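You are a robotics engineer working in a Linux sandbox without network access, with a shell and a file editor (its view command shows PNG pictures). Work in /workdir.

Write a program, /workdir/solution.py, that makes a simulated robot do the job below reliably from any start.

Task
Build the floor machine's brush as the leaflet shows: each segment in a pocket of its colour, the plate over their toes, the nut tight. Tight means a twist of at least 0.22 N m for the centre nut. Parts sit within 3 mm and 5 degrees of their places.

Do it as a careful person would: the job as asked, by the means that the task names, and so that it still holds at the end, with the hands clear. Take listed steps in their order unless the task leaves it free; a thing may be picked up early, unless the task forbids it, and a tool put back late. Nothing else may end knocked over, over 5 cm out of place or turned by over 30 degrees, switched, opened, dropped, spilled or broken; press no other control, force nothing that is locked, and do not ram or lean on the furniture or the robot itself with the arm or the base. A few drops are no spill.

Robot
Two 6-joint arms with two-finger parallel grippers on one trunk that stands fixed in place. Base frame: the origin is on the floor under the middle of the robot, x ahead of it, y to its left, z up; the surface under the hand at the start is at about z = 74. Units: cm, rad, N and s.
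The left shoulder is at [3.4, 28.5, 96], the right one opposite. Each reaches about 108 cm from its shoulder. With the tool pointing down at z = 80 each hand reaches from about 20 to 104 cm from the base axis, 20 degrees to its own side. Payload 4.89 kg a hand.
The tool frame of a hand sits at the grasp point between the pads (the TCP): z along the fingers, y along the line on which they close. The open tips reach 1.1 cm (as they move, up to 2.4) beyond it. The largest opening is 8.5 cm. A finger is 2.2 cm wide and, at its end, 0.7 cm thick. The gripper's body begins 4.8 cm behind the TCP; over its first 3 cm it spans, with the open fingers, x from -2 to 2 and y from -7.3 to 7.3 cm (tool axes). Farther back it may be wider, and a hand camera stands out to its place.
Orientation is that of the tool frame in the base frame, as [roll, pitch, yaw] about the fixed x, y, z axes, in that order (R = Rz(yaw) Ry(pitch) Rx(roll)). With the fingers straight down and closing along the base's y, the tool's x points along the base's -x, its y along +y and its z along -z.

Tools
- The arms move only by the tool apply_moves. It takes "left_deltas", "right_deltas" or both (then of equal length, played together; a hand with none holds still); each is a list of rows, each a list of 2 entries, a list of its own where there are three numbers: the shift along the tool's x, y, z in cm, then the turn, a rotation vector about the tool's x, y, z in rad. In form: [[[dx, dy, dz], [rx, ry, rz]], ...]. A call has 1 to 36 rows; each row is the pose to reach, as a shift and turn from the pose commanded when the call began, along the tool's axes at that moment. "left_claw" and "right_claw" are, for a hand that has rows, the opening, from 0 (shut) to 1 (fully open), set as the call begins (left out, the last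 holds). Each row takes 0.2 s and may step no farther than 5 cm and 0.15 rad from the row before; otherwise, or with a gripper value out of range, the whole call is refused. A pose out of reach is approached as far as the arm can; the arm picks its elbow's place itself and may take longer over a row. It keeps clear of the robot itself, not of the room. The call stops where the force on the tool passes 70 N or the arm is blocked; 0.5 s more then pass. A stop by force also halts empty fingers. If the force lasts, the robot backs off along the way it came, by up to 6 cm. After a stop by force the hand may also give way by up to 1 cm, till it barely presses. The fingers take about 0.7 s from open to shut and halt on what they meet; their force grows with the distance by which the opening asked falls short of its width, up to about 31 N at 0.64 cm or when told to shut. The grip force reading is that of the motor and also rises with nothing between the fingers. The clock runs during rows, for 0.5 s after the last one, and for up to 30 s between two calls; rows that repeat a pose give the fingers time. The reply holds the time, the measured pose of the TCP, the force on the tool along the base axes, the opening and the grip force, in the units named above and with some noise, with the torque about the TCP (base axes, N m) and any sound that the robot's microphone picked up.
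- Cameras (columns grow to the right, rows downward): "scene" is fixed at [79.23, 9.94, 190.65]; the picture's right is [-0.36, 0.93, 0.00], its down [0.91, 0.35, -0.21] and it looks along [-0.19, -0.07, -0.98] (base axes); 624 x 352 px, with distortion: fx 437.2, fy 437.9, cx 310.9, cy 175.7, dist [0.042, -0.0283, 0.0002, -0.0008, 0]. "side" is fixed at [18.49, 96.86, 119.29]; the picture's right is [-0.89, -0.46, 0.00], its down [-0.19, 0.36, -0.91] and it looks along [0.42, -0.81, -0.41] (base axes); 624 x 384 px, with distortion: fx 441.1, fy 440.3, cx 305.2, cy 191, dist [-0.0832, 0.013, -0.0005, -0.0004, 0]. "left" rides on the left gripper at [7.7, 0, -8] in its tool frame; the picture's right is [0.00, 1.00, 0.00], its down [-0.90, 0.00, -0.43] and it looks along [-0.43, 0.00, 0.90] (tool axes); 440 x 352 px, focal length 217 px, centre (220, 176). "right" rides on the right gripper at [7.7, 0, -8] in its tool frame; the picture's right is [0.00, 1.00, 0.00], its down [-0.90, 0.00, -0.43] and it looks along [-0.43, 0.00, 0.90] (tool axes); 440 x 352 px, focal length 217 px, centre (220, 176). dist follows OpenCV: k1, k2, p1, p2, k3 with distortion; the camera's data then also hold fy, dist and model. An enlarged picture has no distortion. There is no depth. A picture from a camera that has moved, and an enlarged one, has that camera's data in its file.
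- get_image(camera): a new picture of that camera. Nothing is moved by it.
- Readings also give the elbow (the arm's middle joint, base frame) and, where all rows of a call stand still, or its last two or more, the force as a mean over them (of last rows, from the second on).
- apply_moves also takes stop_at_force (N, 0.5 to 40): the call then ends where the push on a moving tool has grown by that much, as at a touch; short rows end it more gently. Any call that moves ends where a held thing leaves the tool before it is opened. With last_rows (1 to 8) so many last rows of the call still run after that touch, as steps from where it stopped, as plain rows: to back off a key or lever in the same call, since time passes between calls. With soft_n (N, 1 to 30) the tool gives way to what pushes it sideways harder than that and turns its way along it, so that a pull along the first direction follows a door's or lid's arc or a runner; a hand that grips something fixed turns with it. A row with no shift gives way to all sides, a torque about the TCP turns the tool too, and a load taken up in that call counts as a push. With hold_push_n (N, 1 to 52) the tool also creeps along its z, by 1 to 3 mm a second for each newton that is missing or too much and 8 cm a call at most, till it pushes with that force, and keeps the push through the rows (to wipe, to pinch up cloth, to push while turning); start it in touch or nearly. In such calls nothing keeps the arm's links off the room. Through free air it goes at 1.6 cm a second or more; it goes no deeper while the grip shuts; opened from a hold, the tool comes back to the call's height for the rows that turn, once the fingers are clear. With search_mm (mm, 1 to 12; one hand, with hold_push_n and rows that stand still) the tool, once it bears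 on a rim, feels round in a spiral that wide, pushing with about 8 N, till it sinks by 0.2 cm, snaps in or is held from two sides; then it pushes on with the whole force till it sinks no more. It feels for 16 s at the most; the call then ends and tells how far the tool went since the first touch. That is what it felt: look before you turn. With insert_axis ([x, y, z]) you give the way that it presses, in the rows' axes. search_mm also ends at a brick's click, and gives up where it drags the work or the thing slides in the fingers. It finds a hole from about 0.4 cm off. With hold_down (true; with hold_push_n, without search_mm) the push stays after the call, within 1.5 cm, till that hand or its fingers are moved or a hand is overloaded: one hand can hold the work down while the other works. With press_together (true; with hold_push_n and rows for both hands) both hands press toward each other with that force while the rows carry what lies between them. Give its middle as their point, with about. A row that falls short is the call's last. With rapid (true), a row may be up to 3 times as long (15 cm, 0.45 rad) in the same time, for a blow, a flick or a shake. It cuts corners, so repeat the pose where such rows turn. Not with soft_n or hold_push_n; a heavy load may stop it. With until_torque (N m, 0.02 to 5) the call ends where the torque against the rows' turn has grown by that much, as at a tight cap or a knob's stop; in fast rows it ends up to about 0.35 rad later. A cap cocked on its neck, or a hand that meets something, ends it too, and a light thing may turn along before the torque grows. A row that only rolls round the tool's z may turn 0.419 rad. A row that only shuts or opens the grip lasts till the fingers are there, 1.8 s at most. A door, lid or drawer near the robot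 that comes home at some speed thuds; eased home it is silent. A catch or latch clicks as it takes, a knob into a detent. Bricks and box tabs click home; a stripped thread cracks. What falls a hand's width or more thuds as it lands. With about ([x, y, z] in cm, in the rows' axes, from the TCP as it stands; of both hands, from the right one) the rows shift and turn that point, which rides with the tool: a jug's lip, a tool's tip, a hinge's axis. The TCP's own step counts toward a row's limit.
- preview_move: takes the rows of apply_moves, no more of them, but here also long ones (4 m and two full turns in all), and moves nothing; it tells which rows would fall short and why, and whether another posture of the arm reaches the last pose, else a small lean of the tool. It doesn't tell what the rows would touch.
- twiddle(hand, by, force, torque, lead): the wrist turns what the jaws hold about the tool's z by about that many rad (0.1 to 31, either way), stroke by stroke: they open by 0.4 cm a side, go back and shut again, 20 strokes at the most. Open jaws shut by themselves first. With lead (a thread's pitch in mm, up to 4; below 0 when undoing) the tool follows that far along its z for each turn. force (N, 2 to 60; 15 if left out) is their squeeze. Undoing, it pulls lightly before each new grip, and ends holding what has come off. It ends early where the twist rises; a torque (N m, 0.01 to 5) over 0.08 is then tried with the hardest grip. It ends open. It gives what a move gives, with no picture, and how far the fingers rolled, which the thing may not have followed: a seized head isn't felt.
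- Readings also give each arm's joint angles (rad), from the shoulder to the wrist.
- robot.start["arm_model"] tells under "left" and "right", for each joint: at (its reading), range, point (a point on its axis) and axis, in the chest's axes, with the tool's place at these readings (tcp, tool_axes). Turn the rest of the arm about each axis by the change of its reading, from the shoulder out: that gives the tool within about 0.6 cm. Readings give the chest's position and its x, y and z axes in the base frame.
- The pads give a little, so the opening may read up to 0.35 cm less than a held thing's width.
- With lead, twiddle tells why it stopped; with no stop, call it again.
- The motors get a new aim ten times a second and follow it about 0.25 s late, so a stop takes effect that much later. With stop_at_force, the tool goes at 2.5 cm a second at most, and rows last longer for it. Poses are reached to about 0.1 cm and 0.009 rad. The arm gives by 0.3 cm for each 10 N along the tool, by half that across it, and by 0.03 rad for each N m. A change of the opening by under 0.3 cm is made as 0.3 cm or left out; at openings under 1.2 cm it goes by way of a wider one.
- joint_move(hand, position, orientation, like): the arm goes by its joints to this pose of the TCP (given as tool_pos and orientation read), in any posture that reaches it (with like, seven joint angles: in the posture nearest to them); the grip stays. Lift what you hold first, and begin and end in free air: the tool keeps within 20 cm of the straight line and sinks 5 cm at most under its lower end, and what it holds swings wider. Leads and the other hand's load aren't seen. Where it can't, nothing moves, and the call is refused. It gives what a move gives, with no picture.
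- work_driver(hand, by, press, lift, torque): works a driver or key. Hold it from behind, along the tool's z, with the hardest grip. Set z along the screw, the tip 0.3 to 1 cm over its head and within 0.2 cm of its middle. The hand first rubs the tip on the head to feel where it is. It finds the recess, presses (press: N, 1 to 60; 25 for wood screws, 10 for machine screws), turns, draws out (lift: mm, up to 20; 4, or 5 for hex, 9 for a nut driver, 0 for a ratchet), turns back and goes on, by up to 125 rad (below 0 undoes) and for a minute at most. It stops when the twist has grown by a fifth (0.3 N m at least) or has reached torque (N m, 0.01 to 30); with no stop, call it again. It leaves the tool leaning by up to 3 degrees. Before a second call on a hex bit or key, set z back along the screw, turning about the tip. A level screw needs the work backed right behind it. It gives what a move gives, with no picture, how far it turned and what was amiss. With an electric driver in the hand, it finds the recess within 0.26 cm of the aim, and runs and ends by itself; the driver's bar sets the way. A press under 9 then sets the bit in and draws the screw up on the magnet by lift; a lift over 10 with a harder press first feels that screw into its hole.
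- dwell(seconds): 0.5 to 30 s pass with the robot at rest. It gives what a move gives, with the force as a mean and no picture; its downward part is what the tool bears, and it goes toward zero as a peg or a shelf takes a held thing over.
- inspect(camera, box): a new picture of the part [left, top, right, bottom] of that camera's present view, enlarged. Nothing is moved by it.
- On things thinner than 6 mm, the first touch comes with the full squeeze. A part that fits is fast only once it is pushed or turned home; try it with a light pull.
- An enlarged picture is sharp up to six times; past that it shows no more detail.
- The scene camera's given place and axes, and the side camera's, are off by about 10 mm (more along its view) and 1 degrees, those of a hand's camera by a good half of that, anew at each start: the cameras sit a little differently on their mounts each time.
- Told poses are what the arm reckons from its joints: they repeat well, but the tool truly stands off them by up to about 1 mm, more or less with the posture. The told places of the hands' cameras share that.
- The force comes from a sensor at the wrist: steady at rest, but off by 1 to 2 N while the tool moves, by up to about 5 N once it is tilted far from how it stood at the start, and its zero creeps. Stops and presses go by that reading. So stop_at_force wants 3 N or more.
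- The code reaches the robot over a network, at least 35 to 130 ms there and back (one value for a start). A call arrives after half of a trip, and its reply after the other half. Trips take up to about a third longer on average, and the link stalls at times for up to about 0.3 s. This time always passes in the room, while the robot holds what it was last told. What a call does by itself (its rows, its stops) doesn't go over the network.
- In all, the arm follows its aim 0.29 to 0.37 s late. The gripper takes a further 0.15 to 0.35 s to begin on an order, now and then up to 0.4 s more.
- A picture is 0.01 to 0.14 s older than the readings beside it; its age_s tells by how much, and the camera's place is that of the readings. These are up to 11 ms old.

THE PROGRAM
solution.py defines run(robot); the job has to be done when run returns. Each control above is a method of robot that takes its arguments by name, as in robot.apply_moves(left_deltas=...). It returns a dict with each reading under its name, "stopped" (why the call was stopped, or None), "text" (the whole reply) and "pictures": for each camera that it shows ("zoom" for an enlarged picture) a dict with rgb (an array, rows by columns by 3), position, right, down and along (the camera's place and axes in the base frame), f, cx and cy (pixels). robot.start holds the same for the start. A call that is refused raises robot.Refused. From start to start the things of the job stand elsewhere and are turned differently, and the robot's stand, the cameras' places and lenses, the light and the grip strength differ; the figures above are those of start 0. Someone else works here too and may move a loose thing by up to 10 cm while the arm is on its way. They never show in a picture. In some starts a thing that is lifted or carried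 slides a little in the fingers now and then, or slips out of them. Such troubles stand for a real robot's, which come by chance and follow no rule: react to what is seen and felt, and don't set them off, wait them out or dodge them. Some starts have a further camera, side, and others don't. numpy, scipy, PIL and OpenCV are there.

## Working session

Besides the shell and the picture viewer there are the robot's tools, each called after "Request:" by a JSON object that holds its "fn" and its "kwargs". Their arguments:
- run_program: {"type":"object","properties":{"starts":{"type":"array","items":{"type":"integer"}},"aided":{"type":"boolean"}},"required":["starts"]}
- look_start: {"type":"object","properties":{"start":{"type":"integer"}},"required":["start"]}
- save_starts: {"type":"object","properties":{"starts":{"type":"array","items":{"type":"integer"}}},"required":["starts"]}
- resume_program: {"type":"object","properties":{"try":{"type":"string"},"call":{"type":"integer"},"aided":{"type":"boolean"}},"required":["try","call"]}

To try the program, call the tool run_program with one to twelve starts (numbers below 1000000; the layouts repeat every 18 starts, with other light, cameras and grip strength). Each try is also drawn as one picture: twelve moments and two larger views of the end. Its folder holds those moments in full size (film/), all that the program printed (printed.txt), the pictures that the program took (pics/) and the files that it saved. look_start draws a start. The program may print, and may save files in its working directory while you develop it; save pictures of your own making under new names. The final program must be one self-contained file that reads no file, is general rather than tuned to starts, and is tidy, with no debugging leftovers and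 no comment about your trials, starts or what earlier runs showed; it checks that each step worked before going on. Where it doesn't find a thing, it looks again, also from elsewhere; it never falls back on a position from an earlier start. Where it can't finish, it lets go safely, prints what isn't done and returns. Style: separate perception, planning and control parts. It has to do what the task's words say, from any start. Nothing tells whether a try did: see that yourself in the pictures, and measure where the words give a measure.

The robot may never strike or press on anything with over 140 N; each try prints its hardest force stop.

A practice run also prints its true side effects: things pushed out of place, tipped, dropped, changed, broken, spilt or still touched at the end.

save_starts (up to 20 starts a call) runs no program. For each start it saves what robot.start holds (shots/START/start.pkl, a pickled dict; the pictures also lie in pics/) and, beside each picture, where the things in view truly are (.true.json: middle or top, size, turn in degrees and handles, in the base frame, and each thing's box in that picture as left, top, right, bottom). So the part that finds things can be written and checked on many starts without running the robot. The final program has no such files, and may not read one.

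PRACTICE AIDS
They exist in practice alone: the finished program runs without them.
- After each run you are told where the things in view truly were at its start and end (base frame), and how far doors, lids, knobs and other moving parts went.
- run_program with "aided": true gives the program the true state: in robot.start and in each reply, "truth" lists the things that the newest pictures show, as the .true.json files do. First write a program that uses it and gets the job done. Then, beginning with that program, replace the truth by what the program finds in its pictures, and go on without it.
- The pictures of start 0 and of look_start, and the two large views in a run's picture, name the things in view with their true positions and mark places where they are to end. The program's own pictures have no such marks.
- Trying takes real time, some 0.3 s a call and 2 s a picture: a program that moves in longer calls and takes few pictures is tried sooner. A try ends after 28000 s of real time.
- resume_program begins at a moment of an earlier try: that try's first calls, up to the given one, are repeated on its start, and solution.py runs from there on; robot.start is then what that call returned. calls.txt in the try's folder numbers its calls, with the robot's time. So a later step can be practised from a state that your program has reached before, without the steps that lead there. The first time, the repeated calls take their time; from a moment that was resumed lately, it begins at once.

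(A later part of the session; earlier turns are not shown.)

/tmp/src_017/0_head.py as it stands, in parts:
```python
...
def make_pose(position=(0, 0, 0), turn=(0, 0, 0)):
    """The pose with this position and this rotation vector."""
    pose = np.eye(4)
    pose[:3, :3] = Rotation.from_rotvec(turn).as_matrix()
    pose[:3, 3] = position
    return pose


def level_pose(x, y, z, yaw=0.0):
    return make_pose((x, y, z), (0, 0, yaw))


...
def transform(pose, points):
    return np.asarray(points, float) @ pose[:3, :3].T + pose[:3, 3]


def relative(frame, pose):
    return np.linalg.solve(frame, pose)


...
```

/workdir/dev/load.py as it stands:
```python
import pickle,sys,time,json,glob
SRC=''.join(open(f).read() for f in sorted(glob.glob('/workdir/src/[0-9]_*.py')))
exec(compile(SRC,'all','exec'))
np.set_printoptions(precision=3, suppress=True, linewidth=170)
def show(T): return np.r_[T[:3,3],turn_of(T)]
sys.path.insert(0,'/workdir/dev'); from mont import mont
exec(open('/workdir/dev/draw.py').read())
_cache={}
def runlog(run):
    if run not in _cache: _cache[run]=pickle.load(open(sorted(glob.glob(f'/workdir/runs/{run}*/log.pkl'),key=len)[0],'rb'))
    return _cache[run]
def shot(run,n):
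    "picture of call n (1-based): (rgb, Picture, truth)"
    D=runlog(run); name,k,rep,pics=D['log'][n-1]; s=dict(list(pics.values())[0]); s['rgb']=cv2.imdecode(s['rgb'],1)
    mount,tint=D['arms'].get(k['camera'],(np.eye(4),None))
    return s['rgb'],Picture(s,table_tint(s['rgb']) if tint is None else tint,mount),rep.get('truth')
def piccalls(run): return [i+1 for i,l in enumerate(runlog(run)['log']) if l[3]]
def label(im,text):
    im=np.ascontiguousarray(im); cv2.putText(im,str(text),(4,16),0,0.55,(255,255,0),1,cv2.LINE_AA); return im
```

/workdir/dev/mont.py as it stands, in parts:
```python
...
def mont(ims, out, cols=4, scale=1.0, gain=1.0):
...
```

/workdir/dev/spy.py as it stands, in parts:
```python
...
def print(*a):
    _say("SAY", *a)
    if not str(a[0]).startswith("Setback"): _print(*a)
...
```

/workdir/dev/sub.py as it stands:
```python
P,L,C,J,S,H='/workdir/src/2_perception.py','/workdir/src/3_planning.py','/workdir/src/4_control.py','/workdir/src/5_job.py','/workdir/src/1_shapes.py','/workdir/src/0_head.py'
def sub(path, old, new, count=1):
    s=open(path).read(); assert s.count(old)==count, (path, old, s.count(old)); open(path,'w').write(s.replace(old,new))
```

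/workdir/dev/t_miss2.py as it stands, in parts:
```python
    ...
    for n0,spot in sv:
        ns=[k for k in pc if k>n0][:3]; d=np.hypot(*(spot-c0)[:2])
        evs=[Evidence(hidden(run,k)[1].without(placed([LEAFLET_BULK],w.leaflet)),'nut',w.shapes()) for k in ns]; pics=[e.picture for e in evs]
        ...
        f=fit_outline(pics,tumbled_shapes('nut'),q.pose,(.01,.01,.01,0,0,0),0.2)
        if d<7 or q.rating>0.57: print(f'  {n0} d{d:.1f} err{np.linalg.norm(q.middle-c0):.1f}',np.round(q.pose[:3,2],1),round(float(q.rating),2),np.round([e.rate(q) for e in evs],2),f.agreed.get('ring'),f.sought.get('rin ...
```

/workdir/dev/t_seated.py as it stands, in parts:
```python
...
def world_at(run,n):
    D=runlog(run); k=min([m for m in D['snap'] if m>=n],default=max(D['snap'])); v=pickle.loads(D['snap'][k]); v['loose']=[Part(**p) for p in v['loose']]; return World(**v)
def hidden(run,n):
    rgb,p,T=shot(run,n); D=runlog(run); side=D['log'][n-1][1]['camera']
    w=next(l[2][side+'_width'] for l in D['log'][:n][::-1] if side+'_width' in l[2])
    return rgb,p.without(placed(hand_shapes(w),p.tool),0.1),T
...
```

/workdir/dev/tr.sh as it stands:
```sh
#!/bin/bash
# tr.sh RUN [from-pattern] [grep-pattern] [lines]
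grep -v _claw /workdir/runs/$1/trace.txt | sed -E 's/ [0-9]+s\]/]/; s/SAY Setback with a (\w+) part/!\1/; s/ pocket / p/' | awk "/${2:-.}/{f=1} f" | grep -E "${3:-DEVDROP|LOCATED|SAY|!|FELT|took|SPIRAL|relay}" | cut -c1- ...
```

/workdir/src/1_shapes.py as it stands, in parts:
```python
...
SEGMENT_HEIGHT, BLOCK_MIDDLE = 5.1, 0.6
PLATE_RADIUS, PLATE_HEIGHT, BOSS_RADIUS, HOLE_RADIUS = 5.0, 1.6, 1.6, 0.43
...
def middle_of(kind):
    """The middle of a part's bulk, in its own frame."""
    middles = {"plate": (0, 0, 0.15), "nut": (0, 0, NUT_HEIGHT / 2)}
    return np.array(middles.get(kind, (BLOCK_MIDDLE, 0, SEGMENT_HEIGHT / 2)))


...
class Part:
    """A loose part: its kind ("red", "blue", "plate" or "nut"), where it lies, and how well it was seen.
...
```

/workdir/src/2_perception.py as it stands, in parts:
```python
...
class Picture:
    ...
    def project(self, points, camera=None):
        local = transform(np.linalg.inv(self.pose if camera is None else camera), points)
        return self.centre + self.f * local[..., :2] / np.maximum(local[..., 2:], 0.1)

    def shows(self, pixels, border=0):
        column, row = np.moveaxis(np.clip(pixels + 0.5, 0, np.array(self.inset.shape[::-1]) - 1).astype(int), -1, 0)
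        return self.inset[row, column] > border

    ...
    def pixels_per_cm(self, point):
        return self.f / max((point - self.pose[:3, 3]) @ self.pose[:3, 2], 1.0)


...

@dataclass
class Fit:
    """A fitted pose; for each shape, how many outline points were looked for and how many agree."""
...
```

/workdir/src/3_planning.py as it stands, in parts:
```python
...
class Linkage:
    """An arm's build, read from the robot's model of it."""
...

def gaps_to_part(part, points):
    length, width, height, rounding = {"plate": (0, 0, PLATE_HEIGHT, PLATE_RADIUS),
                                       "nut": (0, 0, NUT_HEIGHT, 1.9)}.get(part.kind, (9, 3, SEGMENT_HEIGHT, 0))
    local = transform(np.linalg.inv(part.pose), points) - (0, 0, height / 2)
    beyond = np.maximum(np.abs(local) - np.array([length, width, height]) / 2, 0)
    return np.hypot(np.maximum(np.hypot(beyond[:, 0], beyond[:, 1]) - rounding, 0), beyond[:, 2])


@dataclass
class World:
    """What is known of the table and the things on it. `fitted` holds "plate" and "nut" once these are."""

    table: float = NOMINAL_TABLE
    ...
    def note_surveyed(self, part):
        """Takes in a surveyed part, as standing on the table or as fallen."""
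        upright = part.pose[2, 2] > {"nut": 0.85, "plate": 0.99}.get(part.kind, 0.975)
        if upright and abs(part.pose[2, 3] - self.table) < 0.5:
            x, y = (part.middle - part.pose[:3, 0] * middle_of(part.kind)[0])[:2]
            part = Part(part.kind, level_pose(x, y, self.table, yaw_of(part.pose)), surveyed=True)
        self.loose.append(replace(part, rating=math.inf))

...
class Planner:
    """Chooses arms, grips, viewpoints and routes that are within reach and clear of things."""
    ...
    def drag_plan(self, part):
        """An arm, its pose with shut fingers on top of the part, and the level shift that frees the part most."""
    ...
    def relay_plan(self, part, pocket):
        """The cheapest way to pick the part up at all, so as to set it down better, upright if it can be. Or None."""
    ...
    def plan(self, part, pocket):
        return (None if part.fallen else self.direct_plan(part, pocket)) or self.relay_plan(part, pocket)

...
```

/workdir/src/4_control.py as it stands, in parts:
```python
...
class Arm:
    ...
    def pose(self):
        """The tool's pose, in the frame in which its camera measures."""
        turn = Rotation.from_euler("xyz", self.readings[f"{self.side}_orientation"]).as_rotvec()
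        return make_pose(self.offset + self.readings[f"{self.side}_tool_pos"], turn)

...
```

Request:
{"fn": "run_program", "kwargs": {"starts": [43,44,47,49,50,51], "aided": true}}

```text
start 43: the program ran to its end; ended at 1494 s after 550 calls; force stops 0; side effects: none; picture: runs/019_start43/film.png
truly, at the start (base frame, cm): brush disc middle [75.5, -9.0, 76.5], turned -90.0 degrees; brush segment middle [64.0, 12.6, 76.5], turned 132.0 degrees; brush segment middle [77.5, 20.7, 76.5], turned 123.0 degrees; brush segment middle [78.1, -38.4, 76.5], turned -21.0 degrees; brush segment middle [74.8, 11.3, 76.5], turned -157.0 degrees; brush segment middle [75.0, -29.3, 76.5], turned -142.0 degrees; brush segment middle [89.0, -53.1, 76.5], turned -93.0 degrees; brush segment middle [77.8, 35.0, 76.5], turned -44.0 degrees; brush segment middle [69.3, -47.9, 76.5], turned 65.0 degrees; clamp plate middle [92.9, 21.7, 74.8], turned -132.0 degrees; centre nut middle [87.6, -35.3, 74.8], turned 161.0 degrees
truly, at the end (base frame, cm): brush disc middle [75.5, -9.0, 76.5], turned -89.0 degrees; brush segment middle [67.1, -9.2, 78.0], turned -179.0 degrees; brush segment middle [81.4, -2.8, 78.0], turned 46.0 degrees; brush segment middle [84.0, -8.8, 78.0], turned 1.0 degrees; brush segment middle [69.7, -15.1, 78.0], turned -134.0 degrees; brush segment middle [75.7, -17.4, 78.0], turned -89.0 degrees; brush segment middle [81.7, -14.8, 78.0], turned -44.0 degrees; brush segment middle [75.3, -0.5, 78.0], turned 91.0 degrees; brush segment middle [69.4, -3.1, 78.0], turned 136.0 degrees; clamp plate middle [75.5, -8.9, 77.0], turned -121.0 degrees; centre nut middle [75.5, -9.0, 78.6], turned -62.0 degrees
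truly, parts that move: light switch rocker turns from -7 (shut) to 7 (open) degrees: 7 at the start, 7 to 7 on the way, 7 at the end
The brush is built.
calls 550 robot 1494s real 747s

start 44: the program ran to its end; ended at 1611 s after 629 calls; force stops 0; side effects: none; picture: runs/019_start44/film.png
truly, at the start (base frame, cm): brush disc middle [59.3, 8.3, 76.5], turned -83.0 degrees; brush segment middle [48.2, 28.8, 76.5], turned -16.0 degrees; brush segment middle [50.2, 42.5, 76.5], turned -155.0 degrees; brush segment middle [45.0, -18.8, 76.5], turned -8.0 degrees; brush segment middle [48.2, 51.8, 76.5], turned -33.0 degrees; brush segment middle [70.5, -13.3, 76.5], turned 139.0 degrees; brush segment middle [68.4, -42.4, 76.5], turned 57.0 degrees; brush segment middle [61.0, 56.8, 76.5], turned 22.0 degrees; brush segment middle [62.5, -29.6, 76.5], turned 98.0 degrees; clamp plate middle [74.5, 39.9, 74.8], turned 90.0 degrees; centre nut middle [84.2, -22.7, 74.8], turned -91.0 degrees; brush leaflet middle [87.3, 11.5, 87.3], turned -88.0 degrees
truly, at the end (base frame, cm): brush disc middle [59.0, 7.8, 76.5], turned -84.0 degrees; brush segment middle [67.5, 8.7, 78.0], turned 6.0 degrees; brush segment middle [64.4, 14.4, 78.0], turned 51.0 degrees; brush segment middle [59.9, -0.7, 78.0], turned -84.0 degrees; brush segment middle [52.4, 13.1, 78.0], turned 141.0 degrees; brush segment middle [50.6, 6.8, 78.0], turned -174.0 degrees; brush segment middle [53.6, 1.2, 78.0], turned -129.0 degrees; brush segment middle [58.1, 16.2, 78.0], turned 96.0 degrees; brush segment middle [65.7, 2.4, 78.0], turned -39.0 degrees; clamp plate middle [59.0, 7.7, 77.0], turned 90.0 degrees; centre nut middle [59.0, 7.8, 78.6],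 turned -95.0 degrees
truly, parts that move: light switch rocker turns from -7 (shut) to 7 (open) degrees: 7 at the start, 7 to 7 on the way, 7 at the end
The brush is built.
calls 629 robot 1611s real 814s

start 47: the program ran to its end; ended at 788 s after 329 calls; force stops 0; side effects: none; picture: runs/019_start47/film.png
truly, at the start (base frame, cm): brush disc middle [64.7, -22.5, 76.5], turned -92.0 degrees; brush segment middle [66.8, 0.1, 76.5], turned 135.0 degrees; brush segment middle [62.8, 20.9, 76.5], turned 64.0 degrees; brush segment middle [63.8, -60.3, 76.5], turned 40.0 degrees; brush segment middle [71.3, 40.7, 76.5], turned 19.0 degrees; brush segment middle [78.0, -44.8, 76.5], turned -43.0 degrees; brush segment middle [66.3, -51.9, 76.5], turned -8.0 degrees; brush segment middle [70.1, 26.7, 76.5], turned -94.0 degrees; brush segment middle [66.2, -42.9, 76.5], turned -25.0 degrees; clamp plate middle [80.7, 19.7, 74.8], turned 147.0 degrees; centre nut middle [51.1, -48.4, 74.8], turned 172.0 degrees; brush leaflet middle [91.3, -11.0, 87.3], turned -91.0 degrees
truly, at the end (base frame, cm): brush disc middle [64.8, -22.4, 76.5], turned -93.0 degrees; brush segment middle [65.2, -13.9, 77.9], turned 87.0 degrees; brush segment middle [59.1, -16.1, 77.9], turned 133.0 degrees; brush segment middle [64.4, -30.9, 77.9], turned -93.0 degrees; brush segment middle [71.1, -16.7, 77.9], turned 42.0 degrees; brush segment middle [73.3, -22.8, 77.9], turned -3.0 degrees; brush segment middle [58.5, -28.2, 77.9], turned -138.0 degrees; brush segment middle [56.3, -22.0, 77.9], turned 177.0 degrees; brush segment middle [70.5, -28.7, 77.9], turned -48.0 degrees; clamp plate middle [64.8, -22.4, 77.0], turned 145.0 degrees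; centre nut middle [56.9, -24.4, 77.2], turned -174.0 degrees
truly, parts that move: light switch rocker turns from -7 (shut) to 7 (open) degrees: 7 at the start, 7 to 7 on the way, 7 at the end
Stopped: a nut part lies where the hands cannot get at it
Not done: the nut is not tight
calls 329 robot 788s real 412s

start 49: the program ran to its end; ended at 929 s after 309 calls; force stops 0; side effects: none; picture: runs/019_start49/film.png
truly, at the start (base frame, cm): brush disc middle [63.2, -1.6, 76.5], turned -177.0 degrees; brush segment middle [71.0, 23.3, 76.5], turned 169.0 degrees; brush segment middle [69.6, 50.7, 76.5], turned -56.0 degrees; brush segment middle [57.8, -43.0, 76.5], turned -89.0 degrees; brush segment middle [47.7, 21.2, 76.5], turned -92.0 degrees; brush segment middle [68.0, -24.3, 76.5], turned 115.0 degrees; brush segment middle [94.3, -35.6, 76.5], turned -69.0 degrees; brush segment middle [82.9, 42.6, 76.5], turned -15.0 degrees; brush segment middle [84.5, -34.4, 76.5], turned 132.0 degrees; clamp plate middle [83.5, 26.0, 74.8], turned -90.0 degrees; centre nut middle [88.2, -24.6, 74.8], turned 50.0 degrees; brush leaflet middle [98.4, 1.0, 87.3], turned -90.0 degrees
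truly, at the end (base frame, cm): brush disc middle [62.8, -1.3, 76.5], turned 180.0 degrees; brush segment middle [71.3, -1.4, 77.9], turned 0.0 degrees; brush segment middle [68.8, 4.6, 77.9], turned 45.0 degrees; brush segment middle [54.3, -1.4, 77.9], turned 180.0 degrees; brush segment middle [68.8, -7.4, 77.9], turned -45.0 degrees; brush segment middle [62.8, -9.9, 77.9], turned -90.0 degrees; brush segment middle [56.7, -7.4, 77.9], turned -135.0 degrees; brush segment middle [62.8, 7.2, 77.9], turned 90.0 degrees; brush segment middle [56.8, 4.6, 77.9], turned 135.0 degrees; clamp plate middle [62.7, -1.4, 77.0], turned -103.0 degrees; centre nut middle [59.5, -2.7, 77.3], turned -84.0 degrees
truly, parts that move: light switch rocker turns from -7 (shut) to 7 (open) degrees: 7 at the start, 7 to 7 on the way, 7 at the end
Stopped: a nut part lies where the hands cannot get at it
Not done: the nut is not tight
calls 309 robot 928s real 514s

start 50: the program ran to its end; ended at 1086 s after 379 calls; force stops 0; side effects: none; picture: runs/019_start50/film.png
truly, at the start (base frame, cm): brush disc middle [61.5, 3.7, 76.5], turned 84.0 degrees; brush segment middle [68.9, 22.9, 76.5], turned -4.0 degrees; brush segment middle [87.8, 39.0, 76.5], turned -132.0 degrees; brush segment middle [64.8, -19.9, 76.5], turned -96.0 degrees; brush segment middle [58.3, 31.4, 76.5], turned 0.0 degrees; brush segment middle [46.8, -32.1, 76.5], turned 62.0 degrees; brush segment middle [74.8, -39.4, 76.5], turned 104.0 degrees; brush segment middle [68.1, 47.3, 76.5], turned 77.0 degrees; brush segment middle [79.0, -23.6, 76.5], turned 38.0 degrees; clamp plate middle [83.5, 26.0, 74.8], turned -90.0 degrees; centre nut middle [82.3, -39.8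, 74.8], turned -110.0 degrees
truly, at the end (base frame, cm): brush disc middle [61.4, 3.9, 76.5], turned 84.0 degrees; brush segment middle [62.3, 12.3, 78.0], turned 84.0 degrees; brush segment middle [56.1, 10.4, 78.0], turned 129.0 degrees; brush segment middle [53.0, 4.7, 78.0], turned 175.0 degrees; brush segment middle [66.8, -2.7, 78.0], turned -51.0 degrees; brush segment middle [60.6, -4.5, 78.0], turned -96.0 degrees; brush segment middle [68.0, 9.3, 78.0], turned 39.0 degrees; brush segment middle [69.9, 3.1, 78.0], turned -6.0 degrees; brush segment middle [54.9, -1.5, 78.0], turned -141.0 degrees; clamp plate middle [61.5, 3.9, 77.0], turned -90.0 degrees; centre nut middle [61.4, 3.9, 78.6], turned -59.0 degrees
truly, parts that move: light switch rocker turns from -7 (shut) to 7 (open) degrees: 7 at the start, 7 to 7 on the way, 7 at the end
The brush is built.
calls 379 robot 1086s real 580s

start 51: the program ran to its end; ended at 1314 s after 575 calls; force stops 0; side effects: none; picture: runs/019_start51/film.png
truly, at the start (base frame, cm): brush disc middle [47.7, -2.3, 76.5], turned -3.0 degrees; brush segment middle [71.5, 36.9, 76.5], turned 9.0 degrees; brush segment middle [50.2, 37.6, 76.5], turned -171.0 degrees; brush segment middle [58.7, -31.8, 76.5], turned 6.0 degrees; brush segment middle [50.3, 21.6, 76.5], turned -140.0 degrees; brush segment middle [48.1, -29.0, 76.5], turned 124.0 degrees; brush segment middle [69.6, -44.0, 76.5], turned 37.0 degrees; brush segment middle [61.1, 44.9, 76.5], turned -8.0 degrees; brush segment middle [84.1, -28.7, 76.5], turned 45.0 degrees; clamp plate middle [71.9, 24.7, 74.8], turned -89.0 degrees; centre nut middle [71.5, -13.6, 74.8], turned -142.0 degrees; brush leaflet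 middle [88.4, 1.0, 87.3], turned -90.0 degrees
truly, at the end (base frame, cm): brush disc middle [47.7, -2.3, 76.5], turned -3.0 degrees; brush segment middle [48.1, 6.2, 77.9], turned 87.0 degrees; brush segment middle [42.0, 4.1, 77.9], turned 131.0 degrees; brush segment middle [47.2, -10.8, 77.9], turned -93.0 degrees; brush segment middle [41.3, -8.0, 77.9], turned -138.0 degrees; brush segment middle [56.2, -2.7, 77.9], turned -3.0 degrees; brush segment middle [53.3, -8.6, 77.9], turned -48.0 degrees; brush segment middle [39.1, -1.9, 77.9], turned 177.0 degrees; brush segment middle [54.0, 3.4, 77.9], turned 42.0 degrees; clamp plate middle [47.7, -2.3, 77.0], turned -86.0 degrees; centre nut middle [50.0, -10.2, 77.2], turned -86.0 degrees
truly, parts that move: light switch rocker turns from -7 (shut) to 7 (open) degrees: 7 at the start, 7 to 7 on the way, 7 at the end
Stopped: a nut part was not found
Not done: the nut is not tight
calls 575 robot 1314s real 652s
```

```bash
cd /workdir; for s in 47 49 51; do echo "== $s"; W=120 dev/tr.sh 019_start$s "DEVDROP" "DEVDROP|LOCATED \(|DRAG|!|relay|took|SAY" 40 | sed -E "s/\('nut', //; s/ PICK nut \([^)]*\)//" | grep -v "nut: dev" | tail -11; done; for s in 43 44 50; do echo "== $s"; W=120 dev/tr.sh 019_start$s "DEVDROP" "DEVDROP|DRAG|!" 40 | grep -v "nut: dev" | cut -c1-60 | tr '\n' ';'; echo; done
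```

```text
== 47
[218] DRAG (62.00,-13.24,76.64,y14,t29) left [-1.7  2.5  0. ]
[237] LOCATED '(61.17,-12.64,76.07,y25,t2)', 1.46, ([61.1, -12.8, 76.2], -169.0, 0))
[237] DRAG (61.17,-12.64,76.07,y25,t2) left [-1.1  2.8  0. ]
[255] LOCATED '(60.05,-9.87,76.07,y1,t1)', 1.37, ([59.9, -10.0, 76.2], -168.0, 0))
[256] right pNone relay w 3.7 lean 1 0 up 111.9
[261] took True 3.53
[281] LOCATED '(58.96,-0.03,74.71,y-13,t2)', 1.38, ([59.0, -0.1, 74.8], -172.0, 0))
[287] DEVDROP wedge 8.2 4
[327] LOCATED '(56.49,-24.08,76.70,y-135,t85)', 0.49, ([56.9, -24.4, 77.2], -174.0, 69))
[327] SAY Stopped: a nut part lies where the hands cannot get at it
[329] SAY Not done: the nut is not tight
== 49
[197] DEVDROP wedge 7.7 0
[214] LOCATED '(76.60,5.78,75.18,y-8,t23)', 1.53, ([76.7, 5.9, 75.3], -77.0, 25))
[216] left pNone relay w 3.7 lean 8 15 up 108.5
[221] took True 3.67
[241] LOCATED '(77.07,17.98,74.66,y-67,t1)', 1.52, ([77.2, 18.0, 74.8], -83.0, 0))
[247] DEVDROP wedge 7.9 2
[263] LOCATED '(57.28,12.93,75.14,y-0,t24)', 1.52, ([57.4, 12.9, 75.3], 70.0, 25))
[294] !nut: it is not on the stud
[308] LOCATED '(59.40,-2.71,77.21,y-164,t4)', 1.6, ([59.5, -2.7, 77.3], -84.0, 180))
[308] SAY Stopped: a nut part lies where the hands cannot get at it
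[309] SAY Not done: the nut is not tight
== 51
[364] !nut: it slipped out of the fingers
[377] LOCATED '(44.68,27.84,74.75,y40,t179)', 1.51, ([44.6, 27.9, 74.8], 153.0, 180))
[377] left pNone relay w 3.7 lean 44 45 side 216.4
[383] took True 3.77
[403] LOCATED '(50.36,30.33,75.70,y42,t91)', 1.37, ([50.3, 30.4, 75.8], -139.0, 90))
[403] left pNone relay w 3.7 lean 31 60 up 117.7
[408] took True 3.59
[431] LOCATED '(50.09,30.00,74.76,y-3,t1)', 1.52, ([50.0, 30.0, 74.8], 21.0, 0))
[439] DEVDROP wedge 9.5 6
[573] SAY Stopped: a nut part was not found
[575] SAY Not done: the nut is not tight
== 43
[357] DEVDROP wedge 7.1 2;[383] !nut: it slipped out of the fingers;[456] DEVDROP wedge 9.1 5;[510] !nut: the fingers missed it;
== 44
[437] DEVDROP wedge 7.4 7;[438] !nut: it slipped out of the fingers;[459] DEVDROP wedge 9.2 1;[532] DRAG (62.56,17.06,76.91,y-111,t86) right [0. 3. 0.];[589] !nut: it slipped out of the fingers;
== 50
[197] DEVDROP wedge 8.1 2;[251] DEVDROP wedge 8.3 2;
```

```bash
cd /workdir && cat > dev/t_last.py <<'EOF'
__name__='x'; exec(open('/workdir/dev/t_seated.py').read())
ims=[]
for run in sys.argv[1:]:
    pc=piccalls(run); D=runlog(run)
    tr=next(t for l in D['log'][::-1] if l[3] for t in (l[2].get('truth') or []) if 'nut' in t['name']); c0=np.array(tr['centre']); w=world_at(run,pc[-1])
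    print(run,tr['centre'],tr['yaw'],tr['tilt'],'on disc',np.round(relative(w.disc,make_pose(c0))[:3,3],1))
    best=[]
    for n in pc[-45:]:
        rgb,p,T=hidden(run,n); c=p.project(c0)
        if p.f>400 and p.shows(c[None],60)[0]: best.append((np.linalg.norm(c-p.centre),n))
    for _,n in sorted(sorted(best)[:5],key=lambda e:e[1]):
        rgb,p,T=hidden(run,n); c=p.project(c0); r=5*p.pixels_per_cm(c0)
        M=np.array([[120/r,0,120-c[0]*120/r],[0,120/r,120-c[1]*120/r]])
        v=np.clip(255*(rgb/160.)**0.75,0,255).astype(np.uint8); v[p.maps['brass']>0.8]=(0,255,0)
        ims.append(label(cv2.warpAffine(v,M,(240,240),flags=cv2.INTER_CUBIC),n))
mont(ims,'/workdir/view/m.png',cols=5)
EOF
python dev/t_last.py 019_start47 019_start49 019_start51
```

```text
019_start47 [56.9, -24.4, 77.2] -174.0 69 on disc [-7.9 -2.4  1.8]
019_start49 [59.5, -2.7, 77.3] -84.0 180 on disc [-3.1 -1.4  2. ]
019_start51 [50.0, -10.2, 77.2] -86.0 90 on disc [ 2.6 -7.9  1.8]
```

View /workdir/view/m.png

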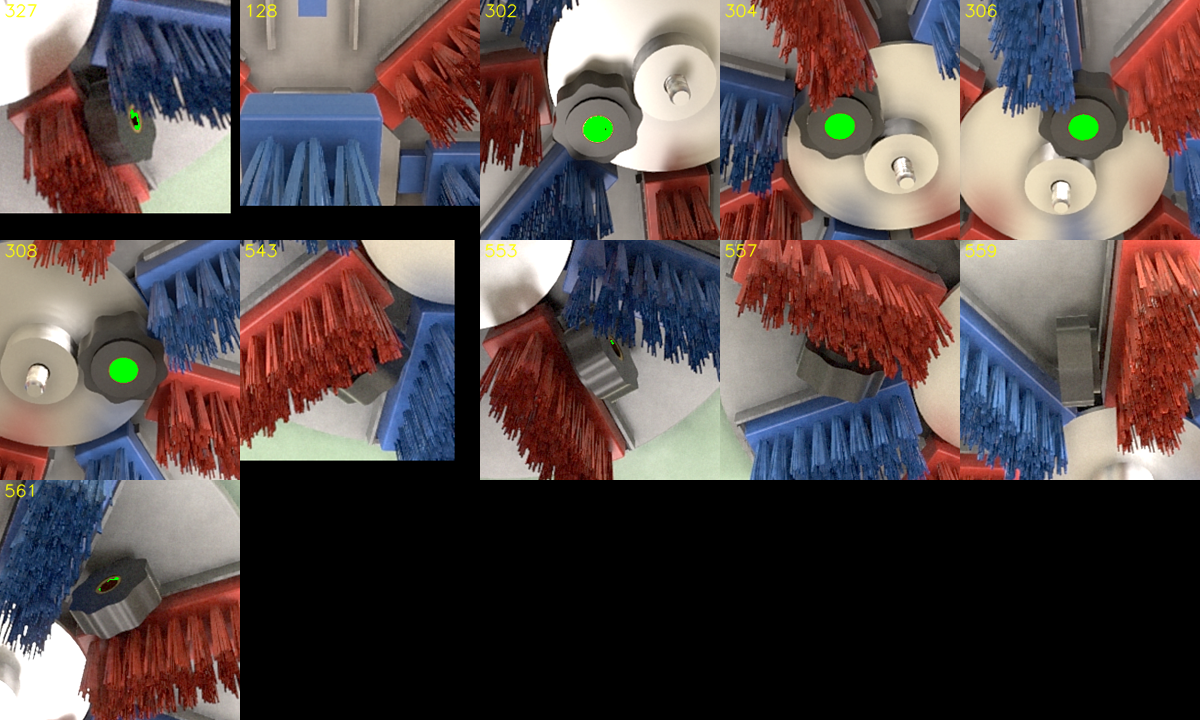

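```bash
cd /workdir && cat > /tmp/e9.py <<'EOF'
exec(open('dev/sub.py').read())
sub(L, '''        upright = part.pose[2, 2] > {"nut": 0.85, "plate": 0.99}.get(part.kind, 0.975)
        if upright and abs(part.pose[2, 3] - self.table) < 0.5:
''', '''        tilt, slack = {"nut": (0.45, 0.22), "plate": (0.14, 0.3)}.get(part.kind, (0.22, 0.5))
        if part.pose[2, 2] > math.cos(tilt) and abs(part.middle[2] - middle_of(part.kind)[2] - self.table) < slack:
''')
s=open(L).read(); a=s.index('def gaps_to_part(part'); b=s.index('@dataclass\nclass World')
s=s[:a]+'''def gaps_to_part(part, points):
    """Each point's distance from a part, taken as boxes (middle, half sizes) that are rounded in plan."""
    boxes = {"plate": [((0, 0, 0.8), (0, 0, 0.8), PLATE_RADIUS)], "nut": [((0, 0, 0.8), (0, 0, 0.8), 1.9)]}.get(
        part.kind, [((0, 0, 0.8), (4.5, 1.5, 0.8), 0), ((BLOCK_MIDDLE, 0, 3.3), (3.65, 1.3, 1.8), 0)])
    local, gaps = transform(np.linalg.inv(part.pose), points), np.inf
    for middle, half, rounding in boxes:
        x, y, z = np.maximum(np.abs(local - middle) - half, 0).T
        gaps = np.minimum(gaps, np.hypot(np.maximum(np.hypot(x, y) - rounding, 0), z))
    return gaps


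'''+s[b:]
open(L,'w').write(s)
EOF
python /tmp/e9.py; cat > dev/t_wedge.py <<'EOF'
__name__='x'; exec(open('/workdir/dev/t_seated.py').read())
st=pickle.load(open('/workdir/shots/0/start.pkl','rb')); chest=np.eye(4); chest[:3,3]=st['chest position']
def how(pl,q):
    pl.world.loose=[q]
    if pl.relay_plan(q,None): return 'G'
    try: pl.drag_plan(q); return 'd'
    except (Unfinished,Setback): return '-'
for run in ('019_start47','019_start49'):
    w=world_at(run,999); pl=Planner(w,{s:Linkage(st['arm_model'][s],chest) for s in ('left','right')}); print(run,[how(pl,q) for q in list(w.loose)])
def at(r,a,h,rot): return Part('nut',w.disc@level_pose(0,0,0,a)@make_pose((r,0,h),rot)@make_pose((0,0,-0.8)),fallen=True)
for name,rot,h in (('up',(0,0,0),0.8),('side-tang',(math.pi/2,0,0),1.8),('side-rad',(0,math.pi/2,0),1.8)):
    print(name,[''.join(how(pl,at(r,(k+.5)*math.pi/4,h,rot)) for k in (0,3)) for r in (7.5,8.5,9.5,10.5,11.5,12.5)],
          'flange',''.join(how(pl,at(3.4,a,h+1.1,rot)) for a in np.radians([0,11,22,100,123,200])))
EOF
python dev/t_wedge.py; sed -i 's/ns=\[k for k in pc if k>n0\]\[:3\]; d=/ns=[k for k in pc if k>n0][:5]; d=/; s/q.rating>0.57/q.rating>0.2/' dev/t_miss2.py; python dev/t_miss2.py 019_start51
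```

```text
019_start47 ['d']
019_start49 ['G']
up ['dd', 'dd', 'dd', 'GG', 'GG', 'GG'] flange GGGGGG
side-tang ['dd', 'dd', 'dd', 'GG', 'GG', 'GG'] flange dddddd
side-rad ['dd', 'dd', 'dd', 'dd', 'dd', 'GG'] flange GGGGGG
019_start51 -86.0
  537 d6.6 err2.1 [0.8 0.1 0.6] 0.09 [-0.    0.    0.    0.22 -0.  ] 7 80
  549 d1.8 err0.8 [ 0.9 -0.2 -0.3] 0.18 [0.07 0.   0.   0.   0.26] 13 71
```

```bash
cd /workdir && ls && ls dev src runs && wc -l src/*.py && cat dev/make.sh
```

```text
dev
pics
runs
shots
solution.py
src
src_v1
start0
view
dev:
cal0.pkl
cal0.py
calls.py
col.py
draw.py
e1.py
e2.py
e3.py
e4.py
e5.py
explib.py
geo0.py
geo1.py
geo2.py
layouts.pkl
load.py
make.sh
mont.py
pics.py
shallow.py
spy.py
sub.py
t3.py
t_detect.py
t_fallen.py
t_fine.py
t_fine2.py
t_hold.py
t_kin.py
t_last.py
t_lifts.py
t_list.py
t_maps.py
t_miss.py
t_miss2.py
t_nut.py
t_plan.py
t_pocket.py
t_rescue.py
t_seated.py
t_seen.py
t_slide.py
t_survey.py
t_wedge.py
tr.sh
wedge.py

runs:
002_start0
003_start0
004_start0
005_start0
006_start0
007_start0
009_start0
010_start0
010_start1
010_start2
010_start4
011_start10
011_start11
011_start3
011_start5
011_start6
011_start7
011_start8
011_start9
012_start10
012_start3
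012_start5
012_start6
013_start10
013_start12
013_start13
013_start14
013_start15
013_start16
013_start17
013_start2
014_start0
014_start1
014_start13
014_start14
014_start16
014_start17
014_start2
014_start7
015_start18
015_start20
015_start22
015_start24
015_start26
015_start29
016_start19
016_start21
016_start23
016_start25
016_start27
016_start30
016_start32
016_start34
017_start35
017_start36
017_start37
017_start38
017_start39
017_start40
017_start41
017_start42
018_start43
018_start44
018_start45
018_start46
018_start47
018_start48
019_start43
019_start44
019_start47
019_start49
019_start50
019_start51

src:
0_head.py
1_shapes.py
2_perception.py
3_planning.py
4_control.py
5_job.py
   70 src/0_head.py
  146 src/1_shapes.py
  578 src/2_perception.py
  535 src/3_planning.py
  125 src/4_control.py
  510 src/5_job.py
 1964 total
#!/bin/bash
cd /workdir; cat src/[0-9]_*.py > solution.py
if [ "$1" != final ]; then cat dev/spy.py >> solution.py; if [ -n "$1" ]; then echo "_DROPS = $1" >> solution.py; fi; fi
python -c "import ast;ast.parse(open('solution.py').read())"; python -m pyflakes solution.py 2>/dev/null; wc -l solution.py
```

```bash
cd /workdir && cat src/0_head.py src/1_shapes.py
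```

```text
"""Builds the floor machine's brush in the leaflet's order: red segments, blue segments, plate, nut.

Lengths are in cm, angles in rad, forces in N; poses are 4 x 4 matrices in the base frame.
The file has five parts: the things' shapes, perception, planning, control and the job itself.
"""

import copy
import functools
import itertools
import math
from dataclasses import dataclass, field, replace

import cv2
import numpy as np
from scipy.optimize import least_squares
from scipy.spatial.transform import Rotation

UP = np.array([0.0, 0.0, 1.0])


def make_pose(position=(0, 0, 0), turn=(0, 0, 0)):
    """The pose with this position and this rotation vector."""
    pose = np.eye(4)
    pose[:3, :3] = Rotation.from_rotvec(turn).as_matrix()
    pose[:3, 3] = position
    return pose


def level_pose(x, y, z, yaw=0.0):
    return make_pose((x, y, z), (0, 0, yaw))


def shifted(pose, shift):
    """The pose moved along the base's axes."""
    return make_pose(shift) @ pose


def transform(pose, points):
    return np.asarray(points, float) @ pose[:3, :3].T + pose[:3, 3]


def relative(frame, pose):
    return np.linalg.solve(frame, pose)


def turn_of(pose):
    return Rotation.from_matrix(pose[:3, :3]).as_rotvec()


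def yaw_of(pose):
    return math.atan2(pose[1, 0], pose[0, 0])


def wrap(angle, period=2 * math.pi):
    return (angle + period / 2) % period - period / 2


def spacing(a, b):
    """The level distance between two poses."""
    return float(np.linalg.norm(a[:2, 3] - b[:2, 3]))


def angle_between(a, b):
    return float(np.linalg.norm(turn_of(relative(a, b))))


def unit(vector):
    return vector / np.linalg.norm(vector)


# ======================================================================================
# The things' shapes
# ======================================================================================
# Disc: origin in the middle of its upper face, x through a red pocket.
# Segment: origin under its middle, x from toe to heel. Plate and nut: origin under the hole.
# Leaflet: origin in the middle of its lower edge, x toward its stand.

NOMINAL_TABLE = 74.0
COLOURS = ("red", "blue")
KINDS = (*COLOURS, "plate", "nut")
POCKETS = range(8)
DISC_RADIUS, DISC_THICKNESS = 14.03, 1.4
MARK_RADIUS, SEAT_RADIUS, POCKET_HALF_WIDTH = 9.5, 8.5, 1.9
WALL_HEIGHT, TOE_HEIGHT, STUD_HEIGHT, STUD_RADIUS = 0.8, 0.8, 3.7, 0.4
SEGMENT_HEIGHT, BLOCK_MIDDLE = 5.1, 0.6
PLATE_RADIUS, PLATE_HEIGHT, BOSS_RADIUS, HOLE_RADIUS = 5.0, 1.6, 1.6, 0.43
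NUT_RADIUS, NUT_HEIGHT, COLLAR_HEIGHT, BRASS_RADIUS = 1.8, 1.6, 0.3, 0.6
THREAD_PITCH_MM = 1.25
FULL_OPENING = 8.53
LEAFLET_HALF_WIDTH, LEAFLET_HEIGHT, LEAFLET_SLANT, LEAFLET_DEPTH = 21.0, 26.5, 13.4, 19.3


@dataclass
class Shape:
    """A convex piece of a thing: its corners, what shows on either side of its outline, and
    how exactly that outline follows them. A flat piece shows only from the side that it is `facing`:
    1 for the thing's upper side, -1 for its underside."""

    name: str
    corners: np.ndarray
    inside: str = None
    outside: str = None
    sigma: float = 0.02
    facing: int = 0


def box(x0, x1, half_width, z0, z1):
    return np.array(list(itertools.product((x0, x1), (-half_width, half_width), (z0, z1))), float)


def cylinder(radius, *heights, sides=72):
    angles = np.arange(sides) * 2 * math.pi / sides
    return np.array([(radius * math.cos(a), radius * math.sin(a), z) for z in heights for a in angles])


def placed(shapes, pose):
    return [replace(shape, corners=transform(pose, shape.corners)) for shape in shapes]


def segment_shapes(colour):
    return [
        Shape("block", box(-3.3, 4.48, 1.48, 0.03, 1.55), colour),
        Shape("toe", box(-4.48, -3.3, 0.98, 0.03, 0.75), colour),
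        Shape("bristles", box(-2.9, 4.1, 1.1, 1.55, 4.9), colour, sigma=0.15),
    ]


def pocket_colour(pocket):
    return COLOURS[pocket % 2]


def seat(pocket):
    """A seated segment's pose on the disc."""
    return level_pose(0, 0, 0, pocket * math.pi / 4) @ make_pose((SEAT_RADIUS, 0, 0))


def mark_shape(pocket):
    corners = box(MARK_RADIUS - 2.5, MARK_RADIUS + 2.5, 0.6, 0, 0)[::2]
    turned = transform(level_pose(0, 0, 0, pocket * math.pi / 4), corners)
    return Shape(f"mark {pocket}", turned, pocket_colour(pocket), "grey")


def disc_shapes(filled=()):
    """The disc with segments in the pockets named."""
    shapes = [Shape("rim", cylinder(DISC_RADIUS, -DISC_THICKNESS, 0.0), "grey", "table", 0.08)]
    for pocket in POCKETS:
        if pocket in filled:
            shapes += [replace(shape, name=f"{shape.name} {pocket}", sigma=max(shape.sigma, 0.1))
                       for shape in placed(segment_shapes(pocket_colour(pocket)), seat(pocket))]
        else:
            shapes.append(mark_shape(pocket))
    return shapes


PLATE_RIM = Shape("rim", cylinder(PLATE_RADIUS, 0.0, 0.3), "grey", "table", 0.1)
PLATE_HOLE = Shape("hole", cylinder(HOLE_RADIUS, PLATE_HEIGHT, sides=24), "bore")
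NUT_BODY = Shape("body", cylinder(NUT_RADIUS, COLLAR_HEIGHT, NUT_HEIGHT, sides=32), "grey", "table", 0.12)
NUT_RINGS = [Shape("ring", cylinder(BRASS_RADIUS, height, sides=24), "brass", facing=facing)
             for height, facing in ((NUT_HEIGHT, 1), (0.0, -1))]
LEAFLET_BOARD = Shape("board", np.array([(u * LEAFLET_SLANT, v * LEAFLET_HALF_WIDTH, u * LEAFLET_HEIGHT)
                                         for u in (0, 1) for v in (-1, 1)]), "grey", "table", 0.2)
LEAFLET_BULK = Shape("bulk", np.vstack([LEAFLET_BOARD.corners, box(0, LEAFLET_DEPTH, LEAFLET_HALF_WIDTH, 0, 0)]))


def tip_reach(opening):
    """How far the fingertips reach beyond the TCP at this opening."""
    return 2.43 - 1.36 * (opening / FULL_OPENING) ** 2.6


def hand_shapes(opening):
    """What the hand's camera sees of the gripper, in the tool's frame."""
    tip = tip_reach(opening)
    pad = box(-1.15, 1.15, 0.45, tip - 3.83, tip + 0.02) + (0, opening / 2 + 0.4, 0)
    back = box(-0.9, 0.9, 0.5, tip - 3.83, tip - 0.9) + (0, opening / 2 + 0.8, 0)
    linkage = np.vstack([box(-1.35, 1.35, 1.15, tip - 3.93, tip - 3.93) + (0, opening / 2 + 0.75, 0),
                         box(-1.9, 1.9, 2.4, -5.5, -5.5) + (0, opening / 4 + 3, 0)])
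    return [Shape("body", box(-2, 2, 4, -7, -5.5))] + [
        Shape("finger", corners * (1, side, 1)) for corners in (pad, back, linkage) for side in (-1, 1)]


def shapes_of(kind):
    return {"plate": [PLATE_RIM], "nut": [NUT_BODY, *NUT_RINGS]}.get(kind) or segment_shapes(kind)


def middle_of(kind):
    """The middle of a part's bulk, in its own frame."""
    middles = {"plate": (0, 0, 0.15), "nut": (0, 0, NUT_HEIGHT / 2)}
    return np.array(middles.get(kind, (BLOCK_MIDDLE, 0, SEGMENT_HEIGHT / 2)))


@dataclass(eq=False)
class Part:
    """A loose part: its kind ("red", "blue", "plate" or "nut"), where it lies, and how well it was seen.

    It is `surveyed` if several pictures gave its pose, and `fallen` unless it stands upright on the table.
    """

    kind: str
    pose: np.ndarray
    rating: float = math.inf
    surveyed: bool = False
    fallen: bool = False

    @property
    def is_segment(self):
        return self.kind in COLOURS

    @property
    def middle(self):
        return transform(self.pose, middle_of(self.kind))

    @property
    def shapes(self):
        return placed(shapes_of(self.kind), self.pose)
```

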